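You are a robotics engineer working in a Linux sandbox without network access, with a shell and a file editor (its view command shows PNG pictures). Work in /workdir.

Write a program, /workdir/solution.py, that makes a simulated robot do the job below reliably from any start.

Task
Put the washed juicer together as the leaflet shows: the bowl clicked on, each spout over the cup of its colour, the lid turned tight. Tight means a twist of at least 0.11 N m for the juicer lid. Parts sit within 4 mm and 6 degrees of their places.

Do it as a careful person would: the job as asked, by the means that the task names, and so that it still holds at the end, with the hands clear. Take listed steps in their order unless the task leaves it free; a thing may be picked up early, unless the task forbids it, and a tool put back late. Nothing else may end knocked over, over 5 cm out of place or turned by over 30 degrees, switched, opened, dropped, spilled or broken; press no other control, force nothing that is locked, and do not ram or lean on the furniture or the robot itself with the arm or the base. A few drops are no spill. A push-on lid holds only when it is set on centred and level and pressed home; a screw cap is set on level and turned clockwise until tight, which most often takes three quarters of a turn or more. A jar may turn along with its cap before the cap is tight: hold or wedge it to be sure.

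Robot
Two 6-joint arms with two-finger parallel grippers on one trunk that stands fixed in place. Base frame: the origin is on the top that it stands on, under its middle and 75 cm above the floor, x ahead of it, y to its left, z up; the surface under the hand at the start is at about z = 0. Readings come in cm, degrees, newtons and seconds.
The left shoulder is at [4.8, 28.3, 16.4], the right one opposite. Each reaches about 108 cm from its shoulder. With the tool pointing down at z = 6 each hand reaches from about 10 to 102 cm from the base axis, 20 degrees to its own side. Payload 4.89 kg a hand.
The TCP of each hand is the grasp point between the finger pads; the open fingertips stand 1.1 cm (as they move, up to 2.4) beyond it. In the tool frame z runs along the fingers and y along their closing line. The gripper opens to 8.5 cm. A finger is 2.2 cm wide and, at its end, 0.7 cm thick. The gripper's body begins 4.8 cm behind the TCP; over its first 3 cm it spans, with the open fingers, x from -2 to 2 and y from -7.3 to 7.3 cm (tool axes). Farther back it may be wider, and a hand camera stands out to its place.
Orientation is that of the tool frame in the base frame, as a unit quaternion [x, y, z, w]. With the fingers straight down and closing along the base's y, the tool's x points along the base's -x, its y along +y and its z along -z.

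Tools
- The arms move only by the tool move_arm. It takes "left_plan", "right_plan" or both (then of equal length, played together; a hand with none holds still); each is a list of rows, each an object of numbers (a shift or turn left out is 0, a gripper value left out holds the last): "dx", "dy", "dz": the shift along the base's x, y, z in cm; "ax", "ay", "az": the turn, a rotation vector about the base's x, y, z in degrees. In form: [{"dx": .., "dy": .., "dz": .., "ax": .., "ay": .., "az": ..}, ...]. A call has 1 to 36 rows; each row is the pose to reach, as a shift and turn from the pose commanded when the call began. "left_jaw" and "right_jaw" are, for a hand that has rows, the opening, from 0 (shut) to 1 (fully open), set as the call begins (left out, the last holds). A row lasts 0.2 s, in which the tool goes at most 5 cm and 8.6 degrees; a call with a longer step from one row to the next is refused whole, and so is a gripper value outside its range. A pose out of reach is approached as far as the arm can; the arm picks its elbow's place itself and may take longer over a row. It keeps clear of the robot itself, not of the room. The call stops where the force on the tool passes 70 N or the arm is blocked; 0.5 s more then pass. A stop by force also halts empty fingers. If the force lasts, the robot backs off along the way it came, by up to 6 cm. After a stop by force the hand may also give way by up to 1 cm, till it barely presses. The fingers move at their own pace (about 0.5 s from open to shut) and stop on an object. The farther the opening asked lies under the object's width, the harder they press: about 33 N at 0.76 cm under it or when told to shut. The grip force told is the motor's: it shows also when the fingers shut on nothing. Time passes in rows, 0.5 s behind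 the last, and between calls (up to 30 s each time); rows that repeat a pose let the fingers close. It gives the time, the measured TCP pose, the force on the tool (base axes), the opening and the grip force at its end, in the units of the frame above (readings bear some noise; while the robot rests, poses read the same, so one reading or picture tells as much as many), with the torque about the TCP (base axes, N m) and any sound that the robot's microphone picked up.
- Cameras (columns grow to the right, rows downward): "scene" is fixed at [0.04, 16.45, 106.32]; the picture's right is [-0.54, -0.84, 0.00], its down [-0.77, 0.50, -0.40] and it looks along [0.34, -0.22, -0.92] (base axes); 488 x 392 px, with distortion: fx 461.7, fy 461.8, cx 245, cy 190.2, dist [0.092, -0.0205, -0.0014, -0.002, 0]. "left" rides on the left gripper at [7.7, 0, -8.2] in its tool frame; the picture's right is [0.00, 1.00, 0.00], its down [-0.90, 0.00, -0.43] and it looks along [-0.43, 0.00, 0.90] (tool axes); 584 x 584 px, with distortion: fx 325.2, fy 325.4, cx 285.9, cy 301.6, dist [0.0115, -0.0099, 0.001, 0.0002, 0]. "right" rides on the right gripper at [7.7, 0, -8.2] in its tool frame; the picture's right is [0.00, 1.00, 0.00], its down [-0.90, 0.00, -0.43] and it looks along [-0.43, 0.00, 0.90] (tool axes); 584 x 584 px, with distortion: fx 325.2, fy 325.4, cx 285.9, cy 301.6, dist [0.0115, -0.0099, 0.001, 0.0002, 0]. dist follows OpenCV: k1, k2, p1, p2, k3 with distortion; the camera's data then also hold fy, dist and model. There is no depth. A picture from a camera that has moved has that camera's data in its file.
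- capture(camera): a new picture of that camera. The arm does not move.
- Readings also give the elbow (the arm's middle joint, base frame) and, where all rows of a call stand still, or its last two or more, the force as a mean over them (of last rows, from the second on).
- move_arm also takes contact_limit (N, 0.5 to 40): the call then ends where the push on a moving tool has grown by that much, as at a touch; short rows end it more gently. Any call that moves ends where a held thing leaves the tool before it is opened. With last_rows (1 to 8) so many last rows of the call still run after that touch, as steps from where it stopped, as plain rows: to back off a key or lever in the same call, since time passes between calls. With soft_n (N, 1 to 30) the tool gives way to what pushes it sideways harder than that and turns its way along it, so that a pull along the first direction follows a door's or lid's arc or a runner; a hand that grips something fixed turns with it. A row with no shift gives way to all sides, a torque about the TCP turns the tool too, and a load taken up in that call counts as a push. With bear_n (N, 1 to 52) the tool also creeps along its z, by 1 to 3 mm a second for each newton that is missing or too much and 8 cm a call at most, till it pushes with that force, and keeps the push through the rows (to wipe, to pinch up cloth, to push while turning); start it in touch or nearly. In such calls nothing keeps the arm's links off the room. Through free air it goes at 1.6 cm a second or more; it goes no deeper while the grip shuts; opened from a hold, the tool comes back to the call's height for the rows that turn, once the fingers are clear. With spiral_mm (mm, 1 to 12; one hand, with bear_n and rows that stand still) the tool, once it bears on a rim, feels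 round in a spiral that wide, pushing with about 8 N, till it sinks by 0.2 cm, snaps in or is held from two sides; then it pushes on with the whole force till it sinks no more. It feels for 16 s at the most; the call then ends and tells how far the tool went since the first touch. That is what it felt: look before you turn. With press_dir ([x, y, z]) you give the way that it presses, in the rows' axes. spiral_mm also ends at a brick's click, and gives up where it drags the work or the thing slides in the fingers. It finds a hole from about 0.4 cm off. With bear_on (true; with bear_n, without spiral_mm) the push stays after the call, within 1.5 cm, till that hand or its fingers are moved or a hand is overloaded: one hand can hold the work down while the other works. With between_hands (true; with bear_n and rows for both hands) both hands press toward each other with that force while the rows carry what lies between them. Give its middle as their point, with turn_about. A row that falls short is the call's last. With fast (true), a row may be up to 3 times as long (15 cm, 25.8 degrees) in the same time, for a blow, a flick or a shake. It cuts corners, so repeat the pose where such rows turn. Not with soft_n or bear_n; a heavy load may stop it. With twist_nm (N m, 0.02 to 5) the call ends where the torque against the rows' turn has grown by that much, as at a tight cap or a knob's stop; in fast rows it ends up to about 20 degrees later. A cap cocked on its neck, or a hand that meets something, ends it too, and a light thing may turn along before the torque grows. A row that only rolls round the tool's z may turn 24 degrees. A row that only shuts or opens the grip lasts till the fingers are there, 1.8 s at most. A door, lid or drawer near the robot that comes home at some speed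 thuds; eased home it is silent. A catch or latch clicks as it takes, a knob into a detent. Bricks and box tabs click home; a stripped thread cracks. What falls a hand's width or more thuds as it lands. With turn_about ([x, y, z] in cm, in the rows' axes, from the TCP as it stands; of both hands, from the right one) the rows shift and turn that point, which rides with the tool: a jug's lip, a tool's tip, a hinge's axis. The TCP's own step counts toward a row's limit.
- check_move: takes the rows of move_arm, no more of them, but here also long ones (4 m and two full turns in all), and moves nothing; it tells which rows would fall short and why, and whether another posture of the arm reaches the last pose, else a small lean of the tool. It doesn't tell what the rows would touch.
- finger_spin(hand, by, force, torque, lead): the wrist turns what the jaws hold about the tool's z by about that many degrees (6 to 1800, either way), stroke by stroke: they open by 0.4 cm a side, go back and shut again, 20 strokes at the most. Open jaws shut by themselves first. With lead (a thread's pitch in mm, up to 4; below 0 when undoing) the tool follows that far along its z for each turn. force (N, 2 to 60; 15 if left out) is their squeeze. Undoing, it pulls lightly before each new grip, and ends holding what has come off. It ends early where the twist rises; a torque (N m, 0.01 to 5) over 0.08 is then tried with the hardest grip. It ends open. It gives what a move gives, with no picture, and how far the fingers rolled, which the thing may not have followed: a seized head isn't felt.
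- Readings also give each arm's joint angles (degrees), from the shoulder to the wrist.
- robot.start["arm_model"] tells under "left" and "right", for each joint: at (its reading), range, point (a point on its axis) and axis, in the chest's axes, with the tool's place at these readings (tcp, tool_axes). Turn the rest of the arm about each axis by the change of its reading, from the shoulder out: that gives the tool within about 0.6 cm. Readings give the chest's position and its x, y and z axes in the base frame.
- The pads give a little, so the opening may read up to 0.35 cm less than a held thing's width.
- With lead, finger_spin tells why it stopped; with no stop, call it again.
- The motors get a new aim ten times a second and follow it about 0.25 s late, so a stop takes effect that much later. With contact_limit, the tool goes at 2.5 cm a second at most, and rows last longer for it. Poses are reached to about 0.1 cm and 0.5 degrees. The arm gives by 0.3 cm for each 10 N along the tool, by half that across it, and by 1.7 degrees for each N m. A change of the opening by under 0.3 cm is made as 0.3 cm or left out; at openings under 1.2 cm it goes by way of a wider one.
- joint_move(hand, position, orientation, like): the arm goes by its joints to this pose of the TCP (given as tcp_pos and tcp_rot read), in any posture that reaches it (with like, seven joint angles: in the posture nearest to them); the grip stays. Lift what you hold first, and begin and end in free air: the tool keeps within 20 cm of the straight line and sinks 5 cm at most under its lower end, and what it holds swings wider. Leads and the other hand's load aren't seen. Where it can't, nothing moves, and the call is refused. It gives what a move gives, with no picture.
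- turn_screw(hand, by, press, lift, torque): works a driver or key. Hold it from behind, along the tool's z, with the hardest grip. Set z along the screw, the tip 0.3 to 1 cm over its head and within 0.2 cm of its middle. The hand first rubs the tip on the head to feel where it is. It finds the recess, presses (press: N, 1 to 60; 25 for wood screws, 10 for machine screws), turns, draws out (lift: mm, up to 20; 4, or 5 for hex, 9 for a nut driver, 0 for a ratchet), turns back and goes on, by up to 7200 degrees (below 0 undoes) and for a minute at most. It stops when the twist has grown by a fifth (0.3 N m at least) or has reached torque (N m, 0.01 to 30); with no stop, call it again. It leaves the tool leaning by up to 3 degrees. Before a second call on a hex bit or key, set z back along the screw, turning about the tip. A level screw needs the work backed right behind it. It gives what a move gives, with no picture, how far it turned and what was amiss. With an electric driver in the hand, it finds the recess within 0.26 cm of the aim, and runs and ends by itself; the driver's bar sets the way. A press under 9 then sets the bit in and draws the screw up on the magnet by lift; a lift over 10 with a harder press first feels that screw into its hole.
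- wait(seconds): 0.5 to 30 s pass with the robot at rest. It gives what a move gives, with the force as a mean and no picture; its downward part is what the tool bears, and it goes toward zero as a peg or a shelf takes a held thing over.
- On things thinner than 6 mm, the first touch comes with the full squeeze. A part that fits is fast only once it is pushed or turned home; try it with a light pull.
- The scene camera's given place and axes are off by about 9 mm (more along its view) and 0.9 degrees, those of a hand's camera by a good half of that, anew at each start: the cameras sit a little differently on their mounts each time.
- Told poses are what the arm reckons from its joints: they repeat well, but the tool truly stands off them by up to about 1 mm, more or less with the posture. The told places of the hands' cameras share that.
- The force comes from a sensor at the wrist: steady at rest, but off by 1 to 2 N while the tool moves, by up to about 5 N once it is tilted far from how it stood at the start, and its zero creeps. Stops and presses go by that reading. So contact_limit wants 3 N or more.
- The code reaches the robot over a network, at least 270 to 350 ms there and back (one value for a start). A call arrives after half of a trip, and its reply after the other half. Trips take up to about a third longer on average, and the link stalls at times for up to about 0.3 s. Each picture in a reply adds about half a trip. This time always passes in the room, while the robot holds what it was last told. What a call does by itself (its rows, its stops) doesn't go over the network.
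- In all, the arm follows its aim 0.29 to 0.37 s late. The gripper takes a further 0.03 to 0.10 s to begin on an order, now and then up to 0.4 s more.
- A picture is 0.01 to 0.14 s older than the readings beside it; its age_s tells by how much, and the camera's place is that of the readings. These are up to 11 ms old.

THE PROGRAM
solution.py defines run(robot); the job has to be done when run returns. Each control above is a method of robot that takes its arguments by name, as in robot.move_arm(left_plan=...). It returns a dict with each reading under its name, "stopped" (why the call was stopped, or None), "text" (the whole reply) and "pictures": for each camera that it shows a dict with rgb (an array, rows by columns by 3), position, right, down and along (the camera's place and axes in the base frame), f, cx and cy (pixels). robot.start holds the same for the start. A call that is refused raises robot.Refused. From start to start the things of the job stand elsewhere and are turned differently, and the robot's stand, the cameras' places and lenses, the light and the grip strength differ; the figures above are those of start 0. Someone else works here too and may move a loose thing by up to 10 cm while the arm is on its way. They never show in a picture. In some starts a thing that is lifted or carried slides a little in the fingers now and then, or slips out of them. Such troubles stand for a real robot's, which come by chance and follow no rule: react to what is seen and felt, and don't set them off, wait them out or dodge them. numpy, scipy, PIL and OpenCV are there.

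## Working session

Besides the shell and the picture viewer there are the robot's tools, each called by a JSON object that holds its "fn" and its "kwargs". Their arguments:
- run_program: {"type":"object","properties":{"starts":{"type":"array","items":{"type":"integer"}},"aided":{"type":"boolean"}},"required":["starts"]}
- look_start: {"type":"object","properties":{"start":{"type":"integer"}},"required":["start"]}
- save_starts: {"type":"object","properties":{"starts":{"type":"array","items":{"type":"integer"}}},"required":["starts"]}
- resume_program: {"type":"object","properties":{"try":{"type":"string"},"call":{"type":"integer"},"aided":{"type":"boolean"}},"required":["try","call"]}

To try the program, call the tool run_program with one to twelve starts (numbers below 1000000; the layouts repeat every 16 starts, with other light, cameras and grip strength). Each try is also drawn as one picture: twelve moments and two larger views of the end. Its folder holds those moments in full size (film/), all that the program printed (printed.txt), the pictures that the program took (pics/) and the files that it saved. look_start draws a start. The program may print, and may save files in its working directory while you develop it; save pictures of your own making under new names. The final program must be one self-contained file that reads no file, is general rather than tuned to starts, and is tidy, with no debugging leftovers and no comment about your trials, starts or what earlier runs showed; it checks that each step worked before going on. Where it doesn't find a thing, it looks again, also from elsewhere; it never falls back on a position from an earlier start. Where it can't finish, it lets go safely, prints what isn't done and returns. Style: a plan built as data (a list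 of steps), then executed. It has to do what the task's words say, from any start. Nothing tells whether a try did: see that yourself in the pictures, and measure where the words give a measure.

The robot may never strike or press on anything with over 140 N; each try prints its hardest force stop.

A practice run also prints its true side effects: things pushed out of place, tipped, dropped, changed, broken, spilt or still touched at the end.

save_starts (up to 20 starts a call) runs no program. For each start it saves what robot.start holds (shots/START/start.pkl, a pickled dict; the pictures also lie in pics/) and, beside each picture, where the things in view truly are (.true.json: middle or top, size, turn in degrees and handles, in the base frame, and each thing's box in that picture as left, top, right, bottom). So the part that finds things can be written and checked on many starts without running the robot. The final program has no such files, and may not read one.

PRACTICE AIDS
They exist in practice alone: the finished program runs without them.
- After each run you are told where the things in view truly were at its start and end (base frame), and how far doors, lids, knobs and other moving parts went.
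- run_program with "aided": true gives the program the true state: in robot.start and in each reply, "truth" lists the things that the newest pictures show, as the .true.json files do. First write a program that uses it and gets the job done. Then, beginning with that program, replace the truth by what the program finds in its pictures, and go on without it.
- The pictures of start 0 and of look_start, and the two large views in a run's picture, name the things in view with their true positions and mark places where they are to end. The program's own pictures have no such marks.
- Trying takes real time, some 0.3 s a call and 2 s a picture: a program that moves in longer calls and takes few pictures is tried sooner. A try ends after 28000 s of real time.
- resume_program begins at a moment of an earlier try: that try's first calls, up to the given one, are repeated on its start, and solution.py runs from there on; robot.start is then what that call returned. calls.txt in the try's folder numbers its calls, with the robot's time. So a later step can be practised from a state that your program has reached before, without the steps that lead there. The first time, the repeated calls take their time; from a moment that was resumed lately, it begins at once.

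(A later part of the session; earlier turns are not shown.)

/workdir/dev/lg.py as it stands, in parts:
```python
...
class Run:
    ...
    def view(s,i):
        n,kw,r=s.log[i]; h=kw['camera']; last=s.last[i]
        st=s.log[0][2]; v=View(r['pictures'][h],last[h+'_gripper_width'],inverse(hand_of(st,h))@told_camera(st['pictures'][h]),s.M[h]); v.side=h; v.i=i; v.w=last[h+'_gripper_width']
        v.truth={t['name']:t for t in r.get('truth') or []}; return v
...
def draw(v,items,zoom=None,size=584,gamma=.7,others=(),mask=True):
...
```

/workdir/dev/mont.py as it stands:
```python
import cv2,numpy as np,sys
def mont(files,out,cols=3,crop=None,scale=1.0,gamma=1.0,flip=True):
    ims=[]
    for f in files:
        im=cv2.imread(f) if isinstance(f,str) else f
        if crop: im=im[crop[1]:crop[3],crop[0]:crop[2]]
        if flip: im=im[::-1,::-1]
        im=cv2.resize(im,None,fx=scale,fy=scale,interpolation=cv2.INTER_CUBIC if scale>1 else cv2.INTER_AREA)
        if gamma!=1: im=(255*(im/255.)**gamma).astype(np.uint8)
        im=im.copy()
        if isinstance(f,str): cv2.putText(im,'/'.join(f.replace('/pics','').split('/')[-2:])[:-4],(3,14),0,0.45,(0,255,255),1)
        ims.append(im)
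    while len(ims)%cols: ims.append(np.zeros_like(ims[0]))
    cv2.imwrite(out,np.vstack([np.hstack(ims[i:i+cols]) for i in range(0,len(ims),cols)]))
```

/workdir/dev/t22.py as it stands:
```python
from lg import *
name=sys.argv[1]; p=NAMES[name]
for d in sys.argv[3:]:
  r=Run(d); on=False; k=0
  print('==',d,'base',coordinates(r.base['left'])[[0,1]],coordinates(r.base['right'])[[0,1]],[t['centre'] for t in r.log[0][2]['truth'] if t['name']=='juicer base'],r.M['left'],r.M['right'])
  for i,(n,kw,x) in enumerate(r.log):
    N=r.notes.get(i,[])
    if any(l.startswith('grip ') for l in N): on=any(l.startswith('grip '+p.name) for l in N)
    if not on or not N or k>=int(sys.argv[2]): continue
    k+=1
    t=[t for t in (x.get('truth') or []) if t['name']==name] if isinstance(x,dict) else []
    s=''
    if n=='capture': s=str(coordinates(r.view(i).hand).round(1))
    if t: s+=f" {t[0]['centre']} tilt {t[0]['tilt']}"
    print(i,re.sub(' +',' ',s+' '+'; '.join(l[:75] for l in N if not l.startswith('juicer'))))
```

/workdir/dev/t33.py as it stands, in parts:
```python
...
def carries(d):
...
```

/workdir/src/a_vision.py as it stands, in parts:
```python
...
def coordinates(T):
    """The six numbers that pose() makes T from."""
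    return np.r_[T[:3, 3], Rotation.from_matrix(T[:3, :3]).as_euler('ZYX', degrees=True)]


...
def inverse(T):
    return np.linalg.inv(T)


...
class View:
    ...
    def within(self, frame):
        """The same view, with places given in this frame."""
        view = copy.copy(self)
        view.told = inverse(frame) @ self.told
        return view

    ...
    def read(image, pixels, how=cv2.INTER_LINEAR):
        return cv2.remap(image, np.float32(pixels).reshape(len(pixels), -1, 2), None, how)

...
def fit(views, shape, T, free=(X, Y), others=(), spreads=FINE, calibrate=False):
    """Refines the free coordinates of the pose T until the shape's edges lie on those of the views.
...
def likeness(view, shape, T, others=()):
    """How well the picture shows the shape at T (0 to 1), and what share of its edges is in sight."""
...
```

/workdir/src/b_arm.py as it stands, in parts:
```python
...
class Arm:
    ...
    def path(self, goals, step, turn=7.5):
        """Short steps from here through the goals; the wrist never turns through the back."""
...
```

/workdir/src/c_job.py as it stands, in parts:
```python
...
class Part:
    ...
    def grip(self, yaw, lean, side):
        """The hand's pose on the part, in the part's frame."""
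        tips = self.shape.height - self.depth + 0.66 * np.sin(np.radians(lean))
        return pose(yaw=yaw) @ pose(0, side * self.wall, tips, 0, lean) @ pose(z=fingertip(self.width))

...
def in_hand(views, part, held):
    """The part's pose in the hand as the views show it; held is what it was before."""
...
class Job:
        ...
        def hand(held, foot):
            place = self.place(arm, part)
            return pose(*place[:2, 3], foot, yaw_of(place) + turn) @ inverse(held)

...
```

{"fn": "run_program", "kwargs": {"starts": [32,37,39,45,46,47,49,50,51,52,54,56], "aided": true}}

```text
start 32: the program ran to its end; ended at 530 s after 270 calls; force stops 0; side effects: none; picture: runs/023_start32/film.png
truly, at the start (base frame, cm): juicer base middle [33.4, -3.9, 5.5], turned 9.0 degrees; juice cup middle [26.4, -24.6, 3.4], turned 61.0 degrees; pulp cup middle [45.8, -39.1, 3.4], turned -90.0 degrees; juice sieve middle [36.6, -37.6, 1.4], turned -90.0 degrees; hopper middle [30.3, 32.1, 2.1], turned -15.0 degrees; strainer basket middle [24.3, -38.7, 4.1], turned 40.0 degrees; auger middle [32.4, 20.7, 4.1], turned -93.0 degrees; pusher middle [23.4, 22.5, 4.4], turned -93.0 degrees; juicing bowl middle [43.7, 27.6, 4.2], turned -93.0 degrees; juicer lid middle [43.1, -24.8, 4.2], turned -90.0 degrees; square bowl middle [54.1, 52.7, 17.1], turned -78.0 degrees; wire rack middle [59.2, 59.9, 8.6], turned -90.0 degrees; square bowl middle [63.1, 65.4, 17.1], turned -81.0 degrees; square bowl middle [53.6, 65.7, 17.2], turned -96.0 degrees; juicer leaflet middle [61.8, -29.7, 13.3], turned -90.0 degrees; square bowl middle [62.8, 35.2, 2.2], turned -113.0 degrees
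truly, at the end (base frame, cm): juicer base middle [33.4, -3.9, 5.5], turned 9.0 degrees; juice cup middle [43.1, -2.3, 3.7], turned 56.0 degrees; pulp cup middle [23.8, -5.6, 3.7], turned -95.0 degrees; juice sieve middle [43.0, -2.2, 6.8], turned -96.0 degrees; hopper middle [33.5, -3.9, 22.5], turned -21.0 degrees; pusher middle [33.4, -4.0, 21.4], turned -97.0 degrees; juicing bowl middle [33.5, -3.9, 11.8], turned 9.0 degrees; juicer lid middle [33.4, -3.9, 18.5], turned 84.0 degrees; blue tray middle [34.8, -30.6, 0.6], turned -90.0 degrees; teal tray middle [35.2, 28.0, 0.6], turned -93.0 degrees; wire rack middle [59.2, 59.9, 8.6], turned -90.0 degrees; juicer leaflet middle [61.8, -29.7, 13.3], turned -90.0 degrees
The juicer is put together.

start 37: the program ran to its end; ended at 541 s after 275 calls; force stops 0; side effects: none; picture: runs/023_start37/film.png
truly, at the start (base frame, cm): juicer base middle [27.7, 8.9, 5.5], turned 177.0 degrees; juice cup middle [19.3, -3.7, 3.0], turned 175.0 degrees; pulp cup middle [41.4, -26.8, 3.4], turned -116.0 degrees; juice sieve middle [31.6, -27.6, 1.4], turned -90.0 degrees; hopper middle [24.7, 44.3, 2.1], turned 1.0 degrees; strainer basket middle [20.4, -27.4, 4.1], turned -90.0 degrees; auger middle [27.3, 29.9, 4.1], turned -90.0 degrees; pusher middle [18.3, 31.4, 4.4], turned -90.0 degrees; juicing bowl middle [38.3, 37.3, 4.2], turned -90.0 degrees; juicer lid middle [38.1, -14.8, 4.2], turned -90.0 degrees; juicer leaflet middle [56.6, -22.3, 13.3], turned -90.0 degrees; teal tray middle [29.8, 37.4, 0.6], turned -90.0 degrees; blue tray middle [29.8, -20.6, 0.6], turned -90.0 degrees; square bowl middle [47.6, 61.9, 17.1], turned -79.0 degrees
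truly, at the end (base frame, cm): juicer base middle [27.7, 8.9, 5.5], turned 177.0 degrees; juice cup middle [17.9, 9.5, 3.7], turned 171.0 degrees; juice sieve middle [17.9, 9.4, 6.8], turned -94.0 degrees; hopper middle [27.7, 9.0, 22.5], turned -2.0 degrees; pusher middle [27.8, 8.8, 21.4], turned -64.0 degrees; juicing bowl middle [27.7, 8.9, 11.8], turned 177.0 degrees; juicer lid middle [27.7, 8.9, 18.5], turned 86.0 degrees; teal tray middle [29.8, 37.4, 0.6], turned -90.0 degrees; juicer leaflet middle [56.6, -22.3, 13.3], turned -90.0 degrees; blue tray middle [29.8, -20.6, 0.6], turned -90.0 degrees; wire rack middle [52.8, 69.0, 8.6], turned -91.0 degrees; square bowl middle [57.4, 39.4, 2.2], turned -114.0 degrees
The juicer is put together.

start 39: the program ran to its end; ended at 643 s after 325 calls; force stops 0; side effects: none; picture: runs/023_start39/film.png
truly, at the start (base frame, cm): juicer base middle [33.7, 3.5, 5.5], turned -159.0 degrees; juice cup middle [29.9, -18.6, 3.4], turned -53.0 degrees; pulp cup middle [45.8, -34.1, 3.4], turned -90.0 degrees; juice sieve middle [36.6, -32.6, 1.4], turned -90.0 degrees; hopper middle [25.8, 39.2, 2.1], turned -90.0 degrees; strainer basket middle [25.4, -32.4, 4.1], turned -90.0 degrees; auger middle [32.3, 24.9, 4.1], turned -90.0 degrees; pusher middle [23.3, 26.4, 4.4], turned -90.0 degrees; juicing bowl middle [43.3, 32.3, 4.2], turned -90.0 degrees; juicer lid middle [43.1, -19.8, 4.2], turned -90.0 degrees; square bowl middle [52.8, 58.4, 17.1], turned -79.0 degrees; wire rack middle [58.0, 65.5, 8.6], turned -91.0 degrees; square bowl middle [52.5, 71.4, 17.2], turned -97.0 degrees; square bowl middle [62.0, 70.9, 17.1], turned -82.0 degrees; square bowl middle [63.9,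 40.2, 2.2], turned -109.0 degrees; teal tray middle [34.8, 32.4, 0.6], turned -90.0 degrees
truly, at the end (base frame, cm): juicer base middle [33.7, 3.5, 5.5], turned -159.0 degrees; juice cup middle [24.6, 0.2, 3.7], turned -47.0 degrees; pulp cup middle [42.8, 7.2, 3.7], turned -85.0 degrees; juice sieve middle [24.5, 0.2, 6.8], turned -130.0 degrees; hopper middle [33.7, 3.5, 22.5], turned -128.0 degrees; pusher middle [33.8, 3.6, 21.4], turned -84.0 degrees; juicing bowl middle [33.7, 3.5, 11.8], turned -159.0 degrees; juicer lid middle [33.7, 3.5, 18.5], turned 99.0 degrees; teal tray middle [34.8, 32.4, 0.6], turned -90.0 degrees; blue tray middle [34.8, -25.6, 0.6], turned -90.0 degrees; juicer leaflet middle [61.5, -30.0, 13.3], turned -90.0 degrees; wire rack middle [58.0, 65.5, 8.6], turned -91.0 degrees
Trouble: the sieve does not go onto its place.
Trouble: the sieve is not where it was.
The juicer is put together.

start 45: the program ran to its end; ended at 526 s after 272 calls; force stops 0; side effects: none; picture: runs/023_start45/film.png
truly, at the start (base frame, cm): juicer base middle [33.9, -2.2, 5.5], turned -33.0 degrees; juice cup middle [22.3, -21.1, 3.4], turned 116.0 degrees; pulp cup middle [44.0, -40.2, 3.4], turned 97.0 degrees; juice sieve middle [36.6, -37.6, 1.4], turned -90.0 degrees; hopper middle [28.0, 33.8, 2.1], turned -137.0 degrees; strainer basket middle [23.6, -38.1, 4.1], turned -94.0 degrees; auger middle [32.3, 19.9, 4.1], turned -90.0 degrees; pusher middle [23.3, 21.4, 4.4], turned -90.0 degrees; juicing bowl middle [43.3, 27.4, 4.2], turned -90.0 degrees; juicer lid middle [43.1, -24.8, 4.2], turned -90.0 degrees; square bowl middle [52.9, 51.4, 17.1], turned -77.0 degrees; wire rack middle [57.9, 58.7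, 8.6], turned -89.0 degrees; square bowl middle [62.7, 32.5, 2.2], turned -84.0 degrees; square bowl middle [61.7, 64.2, 17.1], turned -80.0 degrees; juicer leaflet middle [61.8, -31.6, 13.3], turned -90.0 degrees; teal tray middle [34.8, 27.4, 0.6], turned -90.0 degrees
truly, at the end (base frame, cm): juicer base middle [33.9, -2.2, 5.5], turned -33.0 degrees; juice cup middle [42.1, -7.7, 3.7], turned 97.0 degrees; pulp cup middle [25.7, 3.2, 3.7], turned 79.0 degrees; juice sieve middle [42.1, -7.7, 6.8], turned -93.0 degrees; hopper middle [33.9, -2.3, 22.5], turned -139.0 degrees; pusher middle [34.0, -2.2, 21.4], turned -93.0 degrees; juicing bowl middle [34.0, -2.3, 11.8], turned -33.0 degrees; juicer lid middle [33.9, -2.2, 18.5], turned 86.0 degrees; blue tray middle [34.8, -30.6, 0.6], turned -90.0 degrees; teal tray middle [34.8, 27.4, 0.6], turned -90.0 degrees; wire rack middle [57.9, 58.7, 8.6], turned -89.0 degrees; juicer leaflet middle [61.8, -31.6, 13.3], turned -90.0 degrees
The juicer is put together.

start 46: the program ran to its end; ended at 541 s after 281 calls; force stops 0; side effects: none; picture: runs/023_start46/film.png
truly, at the start (base frame, cm): juicer base middle [35.2, -2.7, 5.5], turned 2.0 degrees; juice cup middle [29.4, -21.2, 3.4], turned 43.0 degrees; pulp cup middle [45.8, -34.1, 3.4], turned -90.0 degrees; juice sieve middle [36.6, -32.6, 1.4], turned -90.0 degrees; hopper middle [23.1, 42.2, 2.1], turned -87.0 degrees; strainer basket middle [25.4, -32.4, 4.1], turned -90.0 degrees; auger middle [32.3, 24.9, 4.1], turned -90.0 degrees; pusher middle [23.3, 26.4, 4.4], turned -90.0 degrees; juicing bowl middle [43.3, 32.3, 4.2], turned -90.0 degrees; juicer lid middle [43.1, -19.8, 4.2], turned -90.0 degrees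; square bowl middle [47.3, 57.1, 17.1], turned -72.0 degrees; wire rack middle [51.6, 64.9, 8.6], turned -84.0 degrees; square bowl middle [54.9, 70.7, 17.1], turned -75.0 degrees; juicer leaflet middle [61.8, -26.6, 13.3], turned -90.0 degrees; square bowl middle [45.4, 70.0, 17.2], turned -90.0 degrees; square bowl middle [65.9, 40.4, 2.2], turned -89.0 degrees
truly, at the end (base frame, cm): juicer base middle [35.2, -2.7, 5.5], turned 2.0 degrees; juice cup middle [45.0, -2.4, 3.7], turned 26.0 degrees; pulp cup middle [25.4, -3.2, 3.7], turned -87.0 degrees; juice sieve middle [44.9, -2.5, 6.8], turned -82.0 degrees; hopper middle [35.3, -2.7, 22.5], turned -91.0 degrees; pusher middle [35.2, -2.8, 21.4], turned -88.0 degrees; juicing bowl middle [35.2, -2.7, 11.8], turned 2.0 degrees; juicer lid middle [35.2, -2.7, 18.5], turned 92.0 degrees; square bowl middle [47.3, 57.1, 17.1], turned -72.0 degrees; teal tray middle [34.8, 32.4, 0.6], turned -90.0 degrees; wire rack middle [51.6, 64.9, 8.6], turned -84.0 degrees; blue tray middle [34.8, -25.6, 0.6], turned -90.0 degrees; square bowl middle [54.9, 70.7, 17.1], turned -75.0 degrees; juicer leaflet middle [61.8, -26.6, 13.3], turned -90.0 degrees
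The juicer is put together.

start 47: the program ran to its end; ended at 643 s after 346 calls; force stops 0; side effects: none; picture: runs/023_start47/film.png
truly, at the start (base frame, cm): juicer base middle [25.7, 0.8, 5.5], turned 179.0 degrees; juice cup middle [25.8, -16.4, 3.4], turned 40.0 degrees; pulp cup middle [40.8, -34.1, 3.4], turned -90.0 degrees; juice sieve middle [31.6, -32.6, 1.4], turned -90.0 degrees; strainer basket middle [19.8, -34.2, 4.1], turned 13.0 degrees; auger middle [27.1, 25.4, 4.1], turned -90.0 degrees; juicing bowl middle [39.5, 38.2, 4.2], turned 15.0 degrees; juicer lid middle [38.1, -19.8, 4.2], turned -90.0 degrees; square bowl middle [47.7, 58.0, 17.1], turned -75.0 degrees; square bowl middle [56.1, 71.1, 17.1], turned -79.0 degrees; square bowl middle [46.6, 71.0, 17.2], turned -93.0 degrees; wire rack middle [52.5, 65.4, 8.6], turned -88.0 degrees; juicer leaflet middle [56.8, -26.2, 13.3], turned -91.0 degrees; square bowl middle [60.3, 39.0, 2.2], turned -86.0 degrees
truly, at the end (base frame, cm): juicer base middle [25.7, 0.8, 5.5], turned 179.0 degrees; juice cup middle [16.0, 0.9, 3.7], turned 39.0 degrees; pulp cup middle [35.5, 0.5, 3.7], turned -91.0 degrees; juice sieve middle [16.0, 0.9, 6.8], turned -92.0 degrees; hopper middle [25.7, 0.7, 22.5], turned -64.0 degrees; pusher middle [25.7, 0.8, 21.4], turned -47.0 degrees; juicing bowl middle [25.7, 0.8, 11.8], turned 179.0 degrees; juicer lid middle [25.7, 0.8, 18.5], turned 89.0 degrees; teal tray middle [29.7, 32.9, 0.6], turned -90.0 degrees; square bowl middle [46.6, 71.0, 17.2], turned -93.0 degrees; blue tray middle [29.8, -25.6, 0.6], turned -90.0 degrees; juicer leaflet middle [56.8, -26.2, 13.3], turned -91.0 degrees; wire rack middle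 [52.5, 65.4, 8.6], turned -88.0 degrees; square bowl middle [56.1, 71.1, 17.1], turned -79.0 degrees; square bowl middle [60.3, 39.0, 2.2], turned -86.0 degrees
Trouble: the pusher does not go onto its place.
The juicer is put together.

start 49: the program ran to its end; ended at 545 s after 271 calls; force stops 0; side effects: none; picture: runs/023_start49/film.png
truly, at the start (base frame, cm): juicer base middle [38.1, 1.5, 5.5], turned -161.0 degrees; juice cup middle [31.2, -25.1, 3.4], turned 98.0 degrees; pulp cup middle [45.8, -39.1, 3.4], turned -90.0 degrees; juice sieve middle [36.0, -39.7, 1.4], turned 135.0 degrees; hopper middle [23.0, 32.9, 2.1], turned 70.0 degrees; strainer basket middle [25.4, -37.4, 4.1], turned -90.0 degrees; auger middle [32.3, 19.9, 4.1], turned -90.0 degrees; pusher middle [23.3, 21.4, 4.4], turned -90.0 degrees; juicing bowl middle [45.3, 30.6, 4.2], turned 75.0 degrees; juicer lid middle [43.1, -24.8, 4.2], turned -90.0 degrees; square bowl middle [54.0, 52.4, 17.1], turned -80.0 degrees; juicer leaflet middle [61.6, -32.2, 13.3], turned -91.0 degrees; wire rack middle [59.3, 59.4, 8.6], turned -92.0 degrees; square bowl middle [53.9, 65.4, 17.2], turned -98.0 degrees; square bowl middle [63.5, 35.0, 2.2], turned -72.0 degrees; square bowl middle [63.4, 64.8, 17.1], turned -83.0 degrees
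truly, at the end (base frame, cm): juicer base middle [38.1, 1.5, 5.5], turned -161.0 degrees; juice cup middle [28.8, -1.6, 3.7], turned 102.0 degrees; pulp cup middle [47.5, 4.5, 3.7], turned -86.0 degrees; juice sieve middle [28.8, -1.7, 6.8], turned 139.0 degrees; hopper middle [38.1, 1.6, 22.5], turned 49.0 degrees; pusher middle [38.2, 1.5, 21.4], turned -86.0 degrees; juicing bowl middle [38.1, 1.5, 11.8], turned -161.0 degrees; juicer lid middle [38.1, 1.5, 18.5], turned 93.0 degrees; square bowl middle [54.0, 52.4, 17.1], turned -80.0 degrees; blue tray middle [34.8, -30.6, 0.6], turned -90.0 degrees; teal tray middle [34.8, 27.4, 0.6], turned -90.0 degrees; wire rack middle [59.3, 59.4, 8.6], turned -92.0 degrees; juicer leaflet middle [61.6, -32.2, 13.3], turned -91.0 degrees
The juicer is put together.

start 50: the program ran to its end; ended at 565 s after 293 calls; force stops 0; side effects: none; picture: runs/023_start50/film.png
truly, at the start (base frame, cm): juicer base middle [25.1, 4.1, 5.5], turned -34.0 degrees; juice cup middle [25.9, -19.2, 3.4], turned 21.0 degrees; pulp cup middle [40.5, -31.3, 3.4], turned 88.0 degrees; juice sieve middle [31.6, -32.6, 1.4], turned -90.0 degrees; hopper middle [26.2, 37.4, 2.1], turned 69.0 degrees; strainer basket middle [20.4, -32.4, 4.1], turned -90.0 degrees; auger middle [27.9, 25.0, 4.1], turned -91.0 degrees; pusher middle [18.9, 26.6, 4.4], turned -91.0 degrees; juicing bowl middle [39.0, 32.3, 4.2], turned -91.0 degrees; juicer lid middle [38.1, -19.8, 4.2], turned -90.0 degrees; square bowl middle [50.0, 57.1, 17.1], turned -78.0 degrees; square bowl middle [49.5, 70.1, 17.2], turned -96.0 degrees; wire rack middle [55.0, 64.4, 8.6], turned -90.0 degrees; square bowl middle [59.0, 69.8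, 17.1], turned -81.0 degrees; square bowl middle [58.3, 40.8, 2.2], turned -88.0 degrees; teal tray middle [30.5, 32.5, 0.6], turned -91.0 degrees
truly, at the end (base frame, cm): juicer base middle [25.1, 4.1, 5.5], turned -35.0 degrees; juice cup middle [33.2, -1.4, 3.7], turned 1.0 degrees; pulp cup middle [17.1, 9.6, 3.7], turned 68.0 degrees; juice sieve middle [33.2, -1.3, 6.8], turned -94.0 degrees; hopper middle [25.1, 4.1, 22.5], turned 34.0 degrees; pusher middle [25.2, 4.2, 21.4], turned -140.0 degrees; juicing bowl middle [25.2, 4.1, 11.8], turned -35.0 degrees; juicer lid middle [25.1, 4.1, 18.5], turned 86.0 degrees; square bowl middle [50.0, 57.1, 17.1], turned -78.0 degrees; teal tray middle [30.5, 32.5, 0.6], turned -91.0 degrees; square bowl middle [49.5, 70.1, 17.2], turned -96.0 degrees; juicer leaflet middle [56.8, -26.6, 13.3], turned -90.0 degrees; blue tray middle [29.8, -25.6, 0.6], turned -90.0 degrees; wire rack middle [55.0, 64.4, 8.6], turned -90.0 degrees; square bowl middle [58.3, 40.8, 2.2], turned -88.0 degrees; square bowl middle [59.0, 69.8, 17.1], turned -81.0 degrees
Trouble: the strainer basket is not where it was.
The juicer is put together.

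start 51: the program ran to its end; ended at 547 s after 283 calls; force stops 0; side effects: none; picture: runs/023_start51/film.png
truly, at the start (base frame, cm): juicer base middle [39.5, -0.6, 5.5], turned -180.0 degrees; juice cup middle [29.6, -22.3, 3.4], turned 51.0 degrees; pulp cup middle [45.4, -39.4, 3.4], turned -92.0 degrees; juice sieve middle [36.3, -37.7, 1.4], turned -92.0 degrees; hopper middle [22.2, 35.2, 2.1], turned -82.0 degrees; strainer basket middle [25.4, -35.8, 4.1], turned 84.0 degrees; auger middle [31.7, 20.3, 4.1], turned -91.0 degrees; pusher middle [22.8, 22.0, 4.4], turned -91.0 degrees; juicing bowl middle [42.8, 27.6, 4.2], turned -91.0 degrees; juicer lid middle [43.2, -25.1, 4.2], turned -92.0 degrees; square bowl middle [52.8, 53.1, 17.1], turned -81.0 degrees; square bowl middle [61.2, 31.5, 2.2], turned -100.0 degrees; wire rack middle [58.3, 60.0, 8.6], turned -93.0 degrees; square bowl middle [62.5, 65.3, 17.1], turned -85.0 degrees; square bowl middle [53.1, 66.2, 17.2], turned -99.0 degrees; juicer leaflet middle [61.8, -31.6, 13.3], turned -90.0 degrees
truly, at the end (base frame, cm): juicer base middle [39.5, -0.6, 5.5], turned -180.0 degrees; juice cup middle [29.7, -0.8, 3.7], turned 50.0 degrees; pulp cup middle [49.3, -0.7, 3.7], turned -91.0 degrees; juice sieve middle [29.7, -0.8, 6.8], turned -92.0 degrees; hopper middle [39.5, -0.7, 22.5], turned -85.0 degrees; pusher middle [39.5, -0.7, 21.4], turned -90.0 degrees; juicing bowl middle [39.4, -0.6, 11.8], turned -179.0 degrees; juicer lid middle [39.5, -0.6, 18.5], turned 89.0 degrees; square bowl middle [52.8, 53.1, 17.1], turned -81.0 degrees; square bowl middle [53.1, 66.2, 17.2], turned -99.0 degrees; blue tray middle [34.7, -30.6, 0.6], turned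 -92.0 degrees; teal tray middle [34.3, 27.8, 0.6], turned -91.0 degrees; wire rack middle [58.3, 60.0, 8.6], turned -93.0 degrees; juicer leaflet middle [61.8, -31.6, 13.3], turned -90.0 degrees; square bowl middle [62.5, 65.3, 17.1], turned -85.0 degrees
The juicer is put together.

start 52: the program ran to its end; ended at 628 s after 329 calls; force stops 0; side effects: none; picture: runs/023_start52/film.png
truly, at the start (base frame, cm): juicer base middle [42.5, -2.9, 5.5], turned -11.0 degrees; juice cup middle [31.6, -25.2, 3.4], turned 79.0 degrees; pulp cup middle [45.1, -44.1, 3.4], turned -92.0 degrees; juice sieve middle [36.4, -41.3, 1.4], turned -26.0 degrees; hopper middle [27.1, 32.0, 2.1], turned -113.0 degrees; auger middle [32.3, 14.9, 4.1], turned -90.0 degrees; pusher middle [23.3, 16.4, 4.4], turned -90.0 degrees; juicing bowl middle [43.3, 22.3, 4.2], turned -90.0 degrees; juicer lid middle [42.8, -29.7, 4.2], turned -92.0 degrees; square bowl middle [53.3, 46.7, 17.1], turned -79.0 degrees; square bowl middle [62.1, 26.3, 2.2], turned -108.0 degrees; teal tray middle [34.8, 22.4, 0.6], turned -90.0 degrees; wire rack middle [58.6, 53.8, 8.6], turned -91.0 degrees
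truly, at the end (base frame, cm): juicer base middle [42.5, -2.9, 5.5], turned -11.0 degrees; juice cup middle [52.2, -4.8, 3.7], turned 83.0 degrees; pulp cup middle [32.9, -1.2, 3.7], turned -87.0 degrees; juice sieve middle [52.2, -4.8, 6.8], turned -19.0 degrees; hopper middle [42.6, -2.8, 22.5], turned -110.0 degrees; pusher middle [42.7, -2.9, 21.4], turned -85.0 degrees; juicing bowl middle [42.6, -2.9, 11.8], turned -10.0 degrees; juicer lid middle [42.5, -2.9, 18.5], turned 85.0 degrees; square bowl middle [53.3, 46.7, 17.1], turned -79.0 degrees; blue tray middle [34.4, -35.3, 0.6], turned -92.0 degrees; wire rack middle [58.6, 53.8, 8.6], turned -91.0 degrees; juicer leaflet middle [61.8, -36.6, 13.3], turned -90.0 degrees; teal tray middle [34.8, 22.4, 0.6], turned -90.0 degrees
Trouble: the lid did not come up.
Trouble: the lid did not come up.
Trouble: the hopper did not come up.
The juicer is put together.

start 54: the program ran to its end; ended at 641 s after 338 calls; force stops 0; side effects: none; picture: runs/023_start54/film.png
truly, at the start (base frame, cm): juicer base middle [38.2, 12.3, 5.5], turned 162.0 degrees; juice cup middle [26.9, -3.5, 3.0], turned 74.0 degrees; pulp cup middle [40.8, -29.1, 3.4], turned -90.0 degrees; juice sieve middle [32.6, -28.4, 1.4], turned 76.0 degrees; hopper middle [22.5, 46.2, 2.1], turned 76.0 degrees; strainer basket middle [20.4, -27.4, 4.1], turned -90.0 degrees; auger middle [27.3, 29.9, 4.1], turned -90.0 degrees; pusher middle [18.3, 31.4, 4.4], turned -90.0 degrees; juicing bowl middle [39.3, 44.5, 4.2], turned -10.0 degrees; juicer lid middle [38.1, -14.8, 4.2], turned -90.0 degrees; teal tray middle [29.8, 37.4, 0.6], turned -90.0 degrees; square bowl middle [49.7, 62.7, 17.1], turned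 -78.0 degrees; juicer leaflet middle [56.8, -21.6, 13.3], turned -90.0 degrees; blue tray middle [29.8, -20.6, 0.6], turned -90.0 degrees; square bowl middle [58.6, 44.2, 2.2], turned -107.0 degrees
truly, at the end (base frame, cm): juicer base middle [38.2, 12.3, 5.5], turned 162.0 degrees; juice cup middle [28.9, 15.3, 3.7], turned 72.0 degrees; juice sieve middle [28.9, 15.3, 6.8], turned 12.0 degrees; hopper middle [38.2, 12.3, 22.5], turned 71.0 degrees; pusher middle [38.2, 12.3, 21.4], turned -63.0 degrees; juicing bowl middle [38.1, 12.3, 11.8], turned 162.0 degrees; juicer lid middle [38.2, 12.3, 18.5], turned 87.0 degrees; square bowl middle [49.7, 62.7, 17.1], turned -78.0 degrees; teal tray middle [29.8, 37.4, 0.6], turned -90.0 degrees; juicer leaflet middle [56.8, -21.6, 13.3], turned -90.0 degrees; blue tray middle [29.8, -20.6, 0.6], turned -90.0 degrees; square bowl middle [49.2, 75.7, 17.2], turned -96.0 degrees; square bowl middle [58.6, 44.2, 2.2], turned -107.0 degrees; wire rack middle [54.8, 69.9, 8.6], turned -90.0 degrees
Trouble: the sieve is not where it was.
Trouble: the pusher does not go onto its place.
The juicer is put together.

start 56: the program ran to its end; ended at 557 s after 289 calls; force stops 0; side effects: none; picture: runs/023_start56/film.png
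truly, at the start (base frame, cm): juicer base middle [39.5, -6.2, 5.5], turned -93.0 degrees; juice cup middle [28.5, -30.3, 3.4], turned 126.0 degrees; pulp cup middle [45.8, -44.1, 3.4], turned -90.0 degrees; juice sieve middle [36.6, -42.6, 1.4], turned -90.0 degrees; hopper middle [30.0, 32.1, 2.1], turned -67.0 degrees; strainer basket middle [25.4, -42.4, 4.1], turned -90.0 degrees; auger middle [32.3, 14.9, 4.1], turned -90.0 degrees; pusher middle [23.3, 16.4, 4.4], turned -90.0 degrees; juicing bowl middle [45.4, 22.3, 4.2], turned 101.0 degrees; juicer lid middle [43.1, -29.8, 4.2], turned -90.0 degrees; square bowl middle [53.6, 47.2, 17.1], turned -75.0 degrees; square bowl middle [62.7, 28.2, 2.2], turned -129.0 degrees; wire rack middle [58.3, 54.7, 8.6], turned -87.0 degrees; square bowl middle [62.0, 60.3, 17.1], turned -78.0 degrees; juicer leaflet middle [61.8, -36.6, 13.3], turned -90.0 degrees; teal tray middle [34.8, 22.4, 0.6], turned -90.0 degrees
truly, at the end (base frame, cm): juicer base middle [39.5, -6.2, 5.5], turned -93.0 degrees; juice cup middle [38.8, -15.9, 3.7], turned 141.0 degrees; pulp cup middle [40.1, 3.7, 3.7], turned -24.0 degrees; juice sieve middle [38.8, -15.8, 6.8], turned -33.0 degrees; hopper middle [39.5, -6.1, 22.5], turned -71.0 degrees; pusher middle [39.4, -6.2, 21.4], turned -93.0 degrees; juicing bowl middle [39.5, -6.2, 11.8], turned -93.0 degrees; juicer lid middle [39.5, -6.2, 18.5], turned 87.0 degrees; square bowl middle [53.6, 47.2, 17.1], turned -75.0 degrees; blue tray middle [34.8, -35.6, 0.6], turned -90.0 degrees; wire rack middle [58.3, 54.7, 8.6], turned -87.0 degrees; juicer leaflet middle [61.8, -36.6, 13.3], turned -90.0 degrees; teal tray middle [34.8, 22.4, 0.6], turned -90.0 degrees
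Trouble: the juice cup is not where it was.
The juicer is put together.
```

```bash
cd /workdir/dev; python3 t22.py 'juice sieve' 26 023_start39 | cut -c1-200; python3 t22.py pusher 16 023_start47 023_start54 | cut -c1-200
```

```text
== 023_start39 base [33.62  3.73] [33.63  3.65] [[33.7, 3.5, 5.5]] [ 0.75  0.11  0.49 -0.01 -0.21 -0.04] [ 0.08 -0.28 -0.03 -0.49  0.22 -0.25]
85  [36.6, -32.6, 1.4] tilt 0 grip sieve right 6.99 0 0 [0, 165] 2
87 [ 36.5 -32.5 6.2 -0.3 0. -0.1] [36.6, -32.6, 1.4] tilt 0 confirm sieve 0.94 [ 36.51 -32.47 0.41 0. 0. 0. ] [-0.04 -0.01
90 [ 36.5 -32.5 3.3 -0.1 -0.2 0.2] [36.6, -32.6, 1.4] tilt 0 confirm sieve 0.95 [ 36.52 -32.48 0.42 0. 0. 0. ] [ 0.02 -0.01
93  [36.6, -32.5, 1.4] tilt 0 shut 5.89
96 [30.5 0.9 16.4 6.1 0. 0. ] [30.5, 1.0, 14.5] tilt 0 reconsider 0.9 0.9 [-0. 0. 0. 0. 0.02 0. ]
98 [24.6 0.3 10.7 6.1 0.1 -0. ] [24.6, 0.3, 8.8] tilt 0 reconsider 0.91 0.91 [-0. -0. 0. 0. 0.01 0. ]
101  [24.7, 0.4, 7.4] tilt 3 lowered sieve True 0.57 [0.08 0.08] 5.89
103 [30.4 1. 16.4 6.1 -0. -0.3] [30.5, 1.0, 14.6] tilt 2 reconsider 0.87 0.87 [-0. 0. 0. 0. 0.02 0. ]
105 [24.6 0.3 10.8 6.1 2.3 0.1] [24.5, 0.3, 9.0] tilt 0 reconsider 0.88 0.88 [ 0. 0. -0. 0. -0.02 0. ]
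108  [24.3, 0.3, 7.4] tilt 2 lowered sieve True 0.56 [-0.06 0.02] 5.89
110 [30.5 0.9 16.5 6.1 -0. -0.1] [30.6, 0.9, 14.6] tilt 1 reconsider 0.88 0.88 [ 0. 0. -0. 0. -0. 0.]
112 [24.4 0.4 10.7 6.1 -0.2 -0.1] [24.5, 0.4, 8.9] tilt 0 reconsider 0.9 0.9 [ 0. -0. -0. 0. -0.02 0. ]
115  [24.8, 0.4, 7.4] tilt 5 lowered sieve True 0.59 [0.04 0.05] 5.85; Trouble: the sieve does not go onto its place.
126 [31. -6.6 33. 0.1 -0.3 -0.2] [36.6, -32.5, 1.4] tilt 0 hits [('hopper', 0.84, [25.7, 39.4, 0.4]), ('lid', 0.82, [43.0, -19.7, 0.4]
128  [36.6, -32.5, 1.4] tilt 0 grip sieve right 6.98 0 0 [0, 165] 2
130 [ 36.5 -32.3 6.2 0.1 0.1 -0. ] [41.9, -31.2, 1.4] tilt 0 confirm sieve 0.38 [ 40.63 -31.52 -1.11 0. 0. 0. ] [4.07 0.84]; Trouble: the sieve is not where it was.
138 [ 39.5 -39.3 33. -0.1 -0. -0. ] [41.9, -31.2, 1.4] tilt 0 hits [('hopper', 0.84, [25.7, 39.4, 0.4]), ('lid', 0.82, [43.0, -19.7, 0.4]
140  [41.9, -31.2, 1.4] tilt 0 grip sieve right 7.66 0 0 [45, 165] 2
142 [ 41.9 -31. 6.2 45.2 0.1 0. ] [41.9, -31.2, 1.4] tilt 0 confirm sieve 0.93 [ 41.78 -31.12 0.44 0. 0. 0. ] [-0.03 -0.06
145 [ 41.8 -31.1 3.4 44.9 -0.4 -0.2] [41.9, -31.2, 1.4] tilt 0 confirm sieve 0.96 [ 41.77 -31.12 0.46 0. 0. 0. ] [-0. -0.01
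148  [41.8, -31.1, 1.4] tilt 0 shut 5.81
151 [30.5 0.9 16.4 6.3 -0.2 -0.1] [30.4, 0.9, 14.4] tilt 0 reconsider 0.85 0.85 [-0. 0. 0. -0. -0.01 0.01]
153 [24.6 0.3 10.8 6.3 -0.5 -0.2] [24.6, 0.3, 8.9] tilt 0 reconsider 0.88 0.88 [ 0. 0. -0. -0. -0.02 0.02]
156  [24.5, 0.2, 6.9] tilt 1 lowered sieve True 0.08 [-0.02 -0.09] 5.73
159 [28.5 0.8 16.5 5.9 -0.1 0. ] [24.6, 0.2, 6.8] tilt 0 reconsider 0.91 0.9 [-0.01 0.01 0.1 0.01 1.07 0.43]; check sieve 0.91 [ 9.72 -0.2 5.8 -0. 0. 0. ]
== 023_start47 base [25.73  0.77] [25.7   0.74] [[25.7, 0.8, 5.5]] [-0.07 -0.08  0.36 -0.16 -0.46  0.14] [-0.   -0.18  0.08  0.2   0.06  0.51]
274  [18.1, 27.0, 4.4] tilt 0 grip pusher left 7.26 10 0 [315, 180] 12
276 [ 18.4 26.6 12.9 -44.8 9.6 0.2] [18.1, 27.0, 4.4] tilt 0 confirm pusher 0.76 [18.11 26.88 0.47 0. 0. 0. ] [-0.01 0.01]
279 [ 18.5 26.5 8.8 -44.9 10. -0.1] [18.1, 27.0, 4.4] tilt 0 confirm pusher 0.71 [18.15 26.89 0.42 0. 0. 0. ] [0.03 0.01]
282  [18.1, 26.9, 4.4] tilt 1 shut 2.52
285 [32.1 0.6 35.2 -1.4 9.7 0. ] [31.6, 0.7, 30.7] tilt 1 reconsider 0.76 0.82 [ 0.48 -0.48 0.77 0.37 -6.44 -6.49]
287 [26.8 0.7 33. -1.4 19.4 0.1] [25.6, 0.8, 28.7] tilt 9 reconsider 0.75 0.82 [ 0.5 -0.5 0.8 0.4 -6.77 -6.82]
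289  [25.7, 0.7, 26.1] tilt 9 lowered pusher True 5.28 [ 0.1 -0.01] 2.52
291 [32.1 0.6 35.2 -1.3 9.8 -0.2] [31.7, 0.7, 30.7] tilt 1 reconsider 0.73 0.8 [ 0.49 -0.5 0.8 0.39 -6.68 -6.72]
293 [26.8 0.7 33. -1.3 19.8 -0.2] [25.6, 0.7, 28.7] tilt 9 reconsider 0.74 0.8 [ 0.5 -0.49 0.82 0.4 -6.74 -6.79]
295  [25.4, 0.8, 26.1] tilt 9 lowered pusher True 5.27 [-0.01 0.03] 2.52
297 [32.1 0.6 35.1 -0.7 10. -0.2] [31.6, 0.6, 30.7] tilt 0 reconsider 0.72 0.82 [ 0.48 -0.49 0.77 0.37 -6.49 -6.53]
299 [26.8 0.7 33.1 -1.2 19.2 0.1] [25.6, 0.8, 28.8] tilt 9 reconsider 0.74 0.81 [ 0.5 -0.49 0.81 0.39 -6.68 -6.72]
301  [25.7, 0.7, 26.1] tilt 9 lowered pusher True 5.34 [-0.04 -0.06] 2.52; Trouble: the pusher does not go onto its place.
312 [31. 7.7 33. -0. 0.2 0.2] [18.1, 26.9, 4.4] tilt 0 hits [('pusher', 0.56, [18.1, 26.9, 0.3])]
324  [18.1, 26.9, 4.4] tilt 0 grip pusher left 7.29 10 0 [315, 180] 12
326 [ 18.5 26.5 12.8 -44.8 9.8 -0.2] [18.1, 26.9, 4.4] tilt 0 confirm pusher 0.74 [18.1 26.8 0.48 0. 0. 0. ] [ 0. -0.11]
== 023_start54 base [38.2  12.29] [38.18 12.3 ] [[38.2, 12.3, 5.5]] [-0.26 -0.2  -0.01  0.35 -0.13 -0.12] [ 0.19 -0.77 -0.91 -0.48 -0.03 -0.57]
265  [18.3, 31.4, 4.4] tilt 0 grip pusher left 8.69 20 0 [330, 195] 5
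267 [ 19. 30.9 12.8 -29.9 19.9 -0.2] [18.3, 31.4, 4.4] tilt 0 confirm pusher 0.75 [18.35 31.39 0.44 0. 0. 0. ] [ 0.05 -0.03]
270 [ 19.1 30.9 8.9 -29.8 20.3 -0. ] [18.3, 31.4, 4.4] tilt 0 confirm pusher 0.74 [18.36 31.4 0.42 0. 0. 0. ] [0.01 0. ]
273  [18.3, 31.4, 4.4] tilt 0 shut 2.52
276 [45. 12. 35.1 -2.5 20.1 0.1] [44.2, 12.0, 30.6] tilt 0 reconsider 0.62 0.64 [ 0. 0.01 -0.02 0. 0.02 0.01]
278 [39.5 12.3 32.6 -2.5 27.4 0. ] [38.0, 12.3, 28.3] tilt 7 reconsider 0.77 0.79 [-0.25 0.15 -0.46 0.03 2.6 1.5 ]
280  [38.1, 12.3, 26.0] tilt 7 lowered pusher True 5.58 [0.02 0.02] 2.52
282 [45. 12. 35.1 -2.5 20.3 0.1] [44.2, 12.0, 30.6] tilt 0 reconsider 0.65 0.64 [-0.05 0.01 -0.07 0. 0.39 0.23]
284 [39.5 12.3 32.5 -2.7 27.9 -0.2] [38.0, 12.3, 28.2] tilt 8 reconsider 0.82 0.81 [-0.06 0.02 -0.09 0. 0.58 0.34]
286  [37.9, 12.3, 26.1] tilt 7 lowered pusher True 5.31 [ 0. -0.01] 2.52
288 [45. 12. 35.1 -2.9 20. 0. ] [44.2, 12.0, 30.6] tilt 0 reconsider 0.65 0.67 [ 0.01 0. -0.04 0. -0.09 -0.05]
290 [39.5 12.2 32.6 -2.5 27.3 0. ] [38.1, 12.3, 28.3] tilt 7 reconsider 0.79 0.79 [-0.24 0.15 -0.43 0.03 2.58 1.49]
292  [38.2, 12.3, 26.0] tilt 7 lowered pusher True 5.55 [-0.02 -0.02] 2.52; Trouble: the pusher does not go onto its place.
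303 [42.6 19.2 33. 0. -0.1 0.2] [18.4, 31.3, 4.4] tilt 0 hits []
311 [32. 41. 32.9 0.1 0. -0. ] [18.4, 31.3, 4.4] tilt 0 hits [('pusher', 0.64, [18.4, 31.3, 0.4])]
316  [18.4, 31.3, 4.4] tilt 0 grip pusher left 8.68 20 0 [330, 195] 5
```

```bash
cd /workdir/dev; cat > t35.py <<'E'
# lid: closing and turning forces
from lg import *
for d in sorted(sum([glob.glob('/workdir/runs/'+a) for a in sys.argv[1:]],[])):
    T=open(d+'/trace.txt').read()
    g=lambda k:np.array([list(map(float,m.split())) for m in re.findall(r'# %s[^\[\n]*\[(.*?)\]'%k,T,re.S)])
    C,U=g('close'),g('turn')
    Y=[float(m) for m in re.findall(r'yaw=(\S+).*\n\s+# turn',T)]
    print(d[-7:],'close',np.hypot(*C[:,:2].T).round(0),'turn maxF %.0f'%np.hypot(*U[:,:2].T).max(),'n',len(U),'end yaw',Y[-1],'twist',U[-4:,5],re.findall('lowered lid (\S+ \S+)',T),re.findall('snap|pop',T))
E
python3 t35.py '023_*'; grep -B3 'did not come up' ../runs/023_start52/trace.txt | cut -c1-260
```

```text
start32 close [0. 0. 0. 0. 0.] turn maxF 3 n 15 end yaw -65.1 twist [0.2  0.21 0.21 0.33] ['False 0.33'] ['snap']
start37 close [1. 1. 1. 3. 1.] turn maxF 3 n 16 end yaw -67.4 twist [0.17 0.19 0.2  0.48] ['False 0.34'] ['snap']
start39 close [0. 0. 0. 0. 0.] turn maxF 4 n 15 end yaw -65.3 twist [0.17 0.21 0.21 0.36] ['False 0.31'] ['snap']
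start45 close [1. 1. 1. 1. 1.] turn maxF 4 n 16 end yaw -67.2 twist [0.2  0.21 0.2  0.64] ['False 0.35'] ['snap']
start46 close [1. 0. 0. 1. 1.] turn maxF 6 n 15 end yaw -65.5 twist [0.18 0.2  0.2  0.32] ['False 0.34'] ['snap']
start47 close [0. 1. 1. 0. 0.] turn maxF 4 n 15 end yaw -65.0 twist [0.18 0.22 0.22 0.36] ['False 0.32'] ['snap']
start49 close [0. 0. 0. 3. 3.] turn maxF 5 n 15 end yaw -65.3 twist [0.2  0.2  0.2  0.31] ['False 0.33'] ['snap']
start50 close [0. 0. 1. 0. 0.] turn maxF 4 n 16 end yaw -67.2 twist [0.19 0.21 0.18 0.47] ['False 0.33'] ['snap']
start51 close [0. 0. 0. 1. 1.] turn maxF 4 n 15 end yaw -65.3 twist [0.19 0.22 0.21 0.35] ['False 0.3'] ['snap']
start52 close [1. 0. 1. 3. 1.] turn maxF 4 n 15 end yaw -65.3 twist [0.17 0.19 0.2  0.34] ['False 0.38'] ['snap']
start54 close [0. 0. 0. 1. 3.] turn maxF 3 n 15 end yaw -65.1 twist [0.2  0.2  0.21 0.33] ['False 0.39'] ['snap']
start56 close [0. 0. 0. 0. 0.] turn maxF 4 n 16 end yaw -67.3 twist [0.18 0.18 0.18 0.66] ['False 0.39'] ['snap']
186 t=367.9 r p=[42.81, -29.8, 8.77] yaw=-0.3 F=[-0.4, -0.9, 2.4] T=[0.1, 0.08, 0.01] w=4.49 {'right_jaw': 0.0} 
   # shut 4.49
187 t=370.9 r p=[42.78, -29.79, 14.29] yaw=0.0 F=[-0.6, 0.2, 0.4] T=[-0.03, -0.08, -0.03] w=0.0 {'contact_limit': 15} stopped in row 12 (right hand): the held thing left the tool; the commanded pose is now the measured one
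## Trouble: the lid did not come up.
--
206 t=401.6 r p=[42.64, -30.09, 8.78] yaw=-0.0 F=[-0.4, 0.2, 2.4] T=[0.02, -0.01, 0.03] w=4.49 {'right_jaw': 0.0} 
   # shut 4.49
207 t=404.5 r p=[42.67, -30.03, 14.19] yaw=-0.0 F=[0.0, -0.1, 1.1] T=[0.01, 0.01, -0.01] w=0.0 {'contact_limit': 15} stopped in row 12 (right hand): the held thing left the tool; the commanded pose is now the measured one
## Trouble: the lid did not come up.
--
276 t=527.0 l p=[27.25, 27.54, 5.34] yaw=0.0 F=[-0.3, 0.4, 1.9] T=[0.01, -0.02, 0.02] w=0.43 {'left_jaw': 0.0} 
   # shut 0.43
277 t=529.0 l p=[27.18, 27.53, 8.19] yaw=-0.0 F=[0.0, -0.1, -0.1] T=[0.02, 0.0, -0.02] w=0.0 {'contact_limit': 15} stopped in row 7 (left hand): the held thing left the tool; the commanded pose is now the measured one
## Trouble: the hopper did not come up./workdir/dev/t35.py:8: SyntaxWarning: invalid escape sequence '\S'
  print(d[-7:],'close',np.hypot(*C[:,:2].T).round(0),'turn maxF %.0f'%np.hypot(*U[:,:2].T).max(),'n',len(U),'end yaw',Y[-1],'twist',U[-4:,5],re.findall('lowered lid (\S+ \S+)',T),re.findall('snap|pop',T))
```

```bash
cd /workdir/dev; cat > t36.py <<'E'
from t33 import *
def job(d):
    try: r,C=carries(d)
    except Exception as e: return []
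    out=[]
    for p,g,i,j in C:
        t={t['name']:t for t in r.log[i][2].get('truth') or []}.get(TN[p.name])
        first=not any(l.startswith('lowered') for l in r.notes.get(i-2,[]))
        if t: out.append((p.name,first,t['tilt']))
    return out
D=sorted(os.path.basename(d) for a in sys.argv[1:] for d in glob.glob('/workdir/runs/'+a))
with Pool(2) as pool: R=sum(pool.map(job,D),[])
for n in P:
    print(n,'first',np.bincount([int(x[2]) for x in R if x[0]==n and x[1]]),'later',[x[2] for x in R if x[0]==n and not x[1]])
E
python3 t36.py '012_*' '018_*' '019_*' '023_*'; python3 t33.py '023_*'
```

```text
pulp cup first [30  9] later []
juice cup first [23 16] later []
sieve first [28 14  0  0  0  0  0  2] later [4, 7, 6, 2, 1]
bowl first [26 13] later []
strainer basket first [20 17  1  0  0  1] later []
auger first [27 11] later []
lid first [28 10] later [2, 3]
hopper first [ 1  1  6 20  9] later []
pusher first [23 27  0  0  1] later [0, 0, 0, 0, 0, 0, 19, 25, 17, 23, 18, 22, 17, 21, 17, 24, 0, 0, 1, 0, 0, 0, 1, 1, 0, 1, 0, 1, 0, 0, 0]
pulp cup 12 fit med [-0.03  0.01  0.  ] sd [0.07 0.04 0.03] | nominal med [-0.09  0.01  0.09] sd [0.1  0.04 0.06]
juice cup 12 fit med [-0.03  0.02 -0.02] sd [0.09 0.04 0.05] | nominal med [-0.03  0.02  0.05] sd [0.1  0.04 0.07]
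sieve 15 fit med [-0.06 -0.01  0.03] sd [0.08 0.04 0.05] | nominal med [-0.04 -0.01  0.07] sd [0.08 0.04 0.07]
bowl 12 fit med [-0.01 -0.02  0.05] sd [0.11 0.1  0.03] | nominal med [0.01 0.06 0.07] sd [0.11 0.08 0.1 ]
strainer basket 12 fit med [-0.04  0.    0.01] sd [0.1  0.07 0.03] | nominal med [-0.04 -0.05  0.05] sd [0.06 0.03 0.16]
     start52 143 fit [-0.05 -0.03  0.01] nom [-0.07 -0.13  0.55] tilt 0.4 true 0 score 0.78
auger 12 fit med [ 0.03 -0.   -0.  ] sd [0.05 0.04 0.05] | nominal med [ 0.04 -0.    0.06] sd [0.08 0.04 0.07]
lid 12 fit med [-0.04 -0.01  0.02] sd [0.08 0.04 0.04] | nominal med [-0.03 -0.01  0.04] sd [0.08 0.04 0.07]
hopper 12 fit med [ 0.02 -0.03  0.03] sd [0.07 0.1  0.05] | nominal med [-0.04  0.14  0.21] sd [0.1  0.05 0.05]
pusher 18 fit med [-0.06  0.    0.12] sd [0.1  0.05 0.34] | nominal med [0.06 0.   0.  ] sd [0.07 0.05 0.05]
     start47 285 fit [-0.09 -0.07  0.66] nom [ 0.06 -0.07  0.02] tilt 0.1 true 9 score 0.80
     start47 291 fit [-0.08 -0.01  0.67] nom [ 0.08 -0.01  0.  ] tilt 0.3 true 9 score 0.78
     start47 297 fit [-0.06 -0.03  0.65] nom [ 0.09 -0.03  0.  ] tilt 0.2 true 9 score 0.80
     start54 276 fit [-0.2   0.06  0.92] nom [0.09 0.06 0.03] tilt 0.3 true 7 score 0.78
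     start54 282 fit [-0.2   0.01  0.71] nom [0.03 0.01 0.05] tilt 1.6 true 8 score 0.81
     start54 288 fit [-0.25  0.01  0.91] nom [0.04 0.01 0.05] tilt 0.1 true 7 score 0.79
```

```bash
cd /workdir/dev; cat > t34.py <<'E'
from t33 import *
ims=[]
for d,i in (('023_start47',285),('023_start54',276),('023_start32',None)):
    r,C=carries(d); p,g,i,j=[c for c in C if c[2]==i or i is None][-1]
    H=inverse(p.grip(*g)); V=[r.view(i),r.view(j)]; T=in_hand(V,p,H); v=V[0]
    F=fit([w.within(w.hand) for w in V],p.shape,H,(X,Y,Z))[0]
    print(g,coordinates(inverse(H)@T),coordinates(inverse(H)@F),[[round(likeness(w.within(w.hand),p.shape,A)[0],2) for w in V] for A in (H,T,F)])
    ims.append(np.vstack([draw(v,[(p.shape,v.hand@H)],zoom=1.2,size=450,mask=k==1) for k,v in enumerate(V)]))
cv2.imwrite('/tmp/a.png',np.hstack(ims))
E
python3 t34.py
```

```text
(315, 10, 0) [ 0.44 -0.44  0.72  0.39 -6.69 -6.74] [-0.09  0.02 -0.07 -0.    0.   -0.  ] [[0.67, 0.63], [0.81, 0.79], [0.75, 0.75]]
(330, 20, 0) [ 0.48 -0.28  0.97  0.22 -6.6  -3.83] [-0.04  0.02 -0.03 -0.    0.    0.  ] [[0.77, 0.74], [0.71, 0.84], [0.79, 0.77]]
(0, 0, 0) [-0.04  0.    0.12  0.   -0.07  0.  ] [-0.04 -0.03  0.12  0.    0.    0.  ] [[0.77, 0.75], [0.78, 0.76], [0.77, 0.76]]
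```

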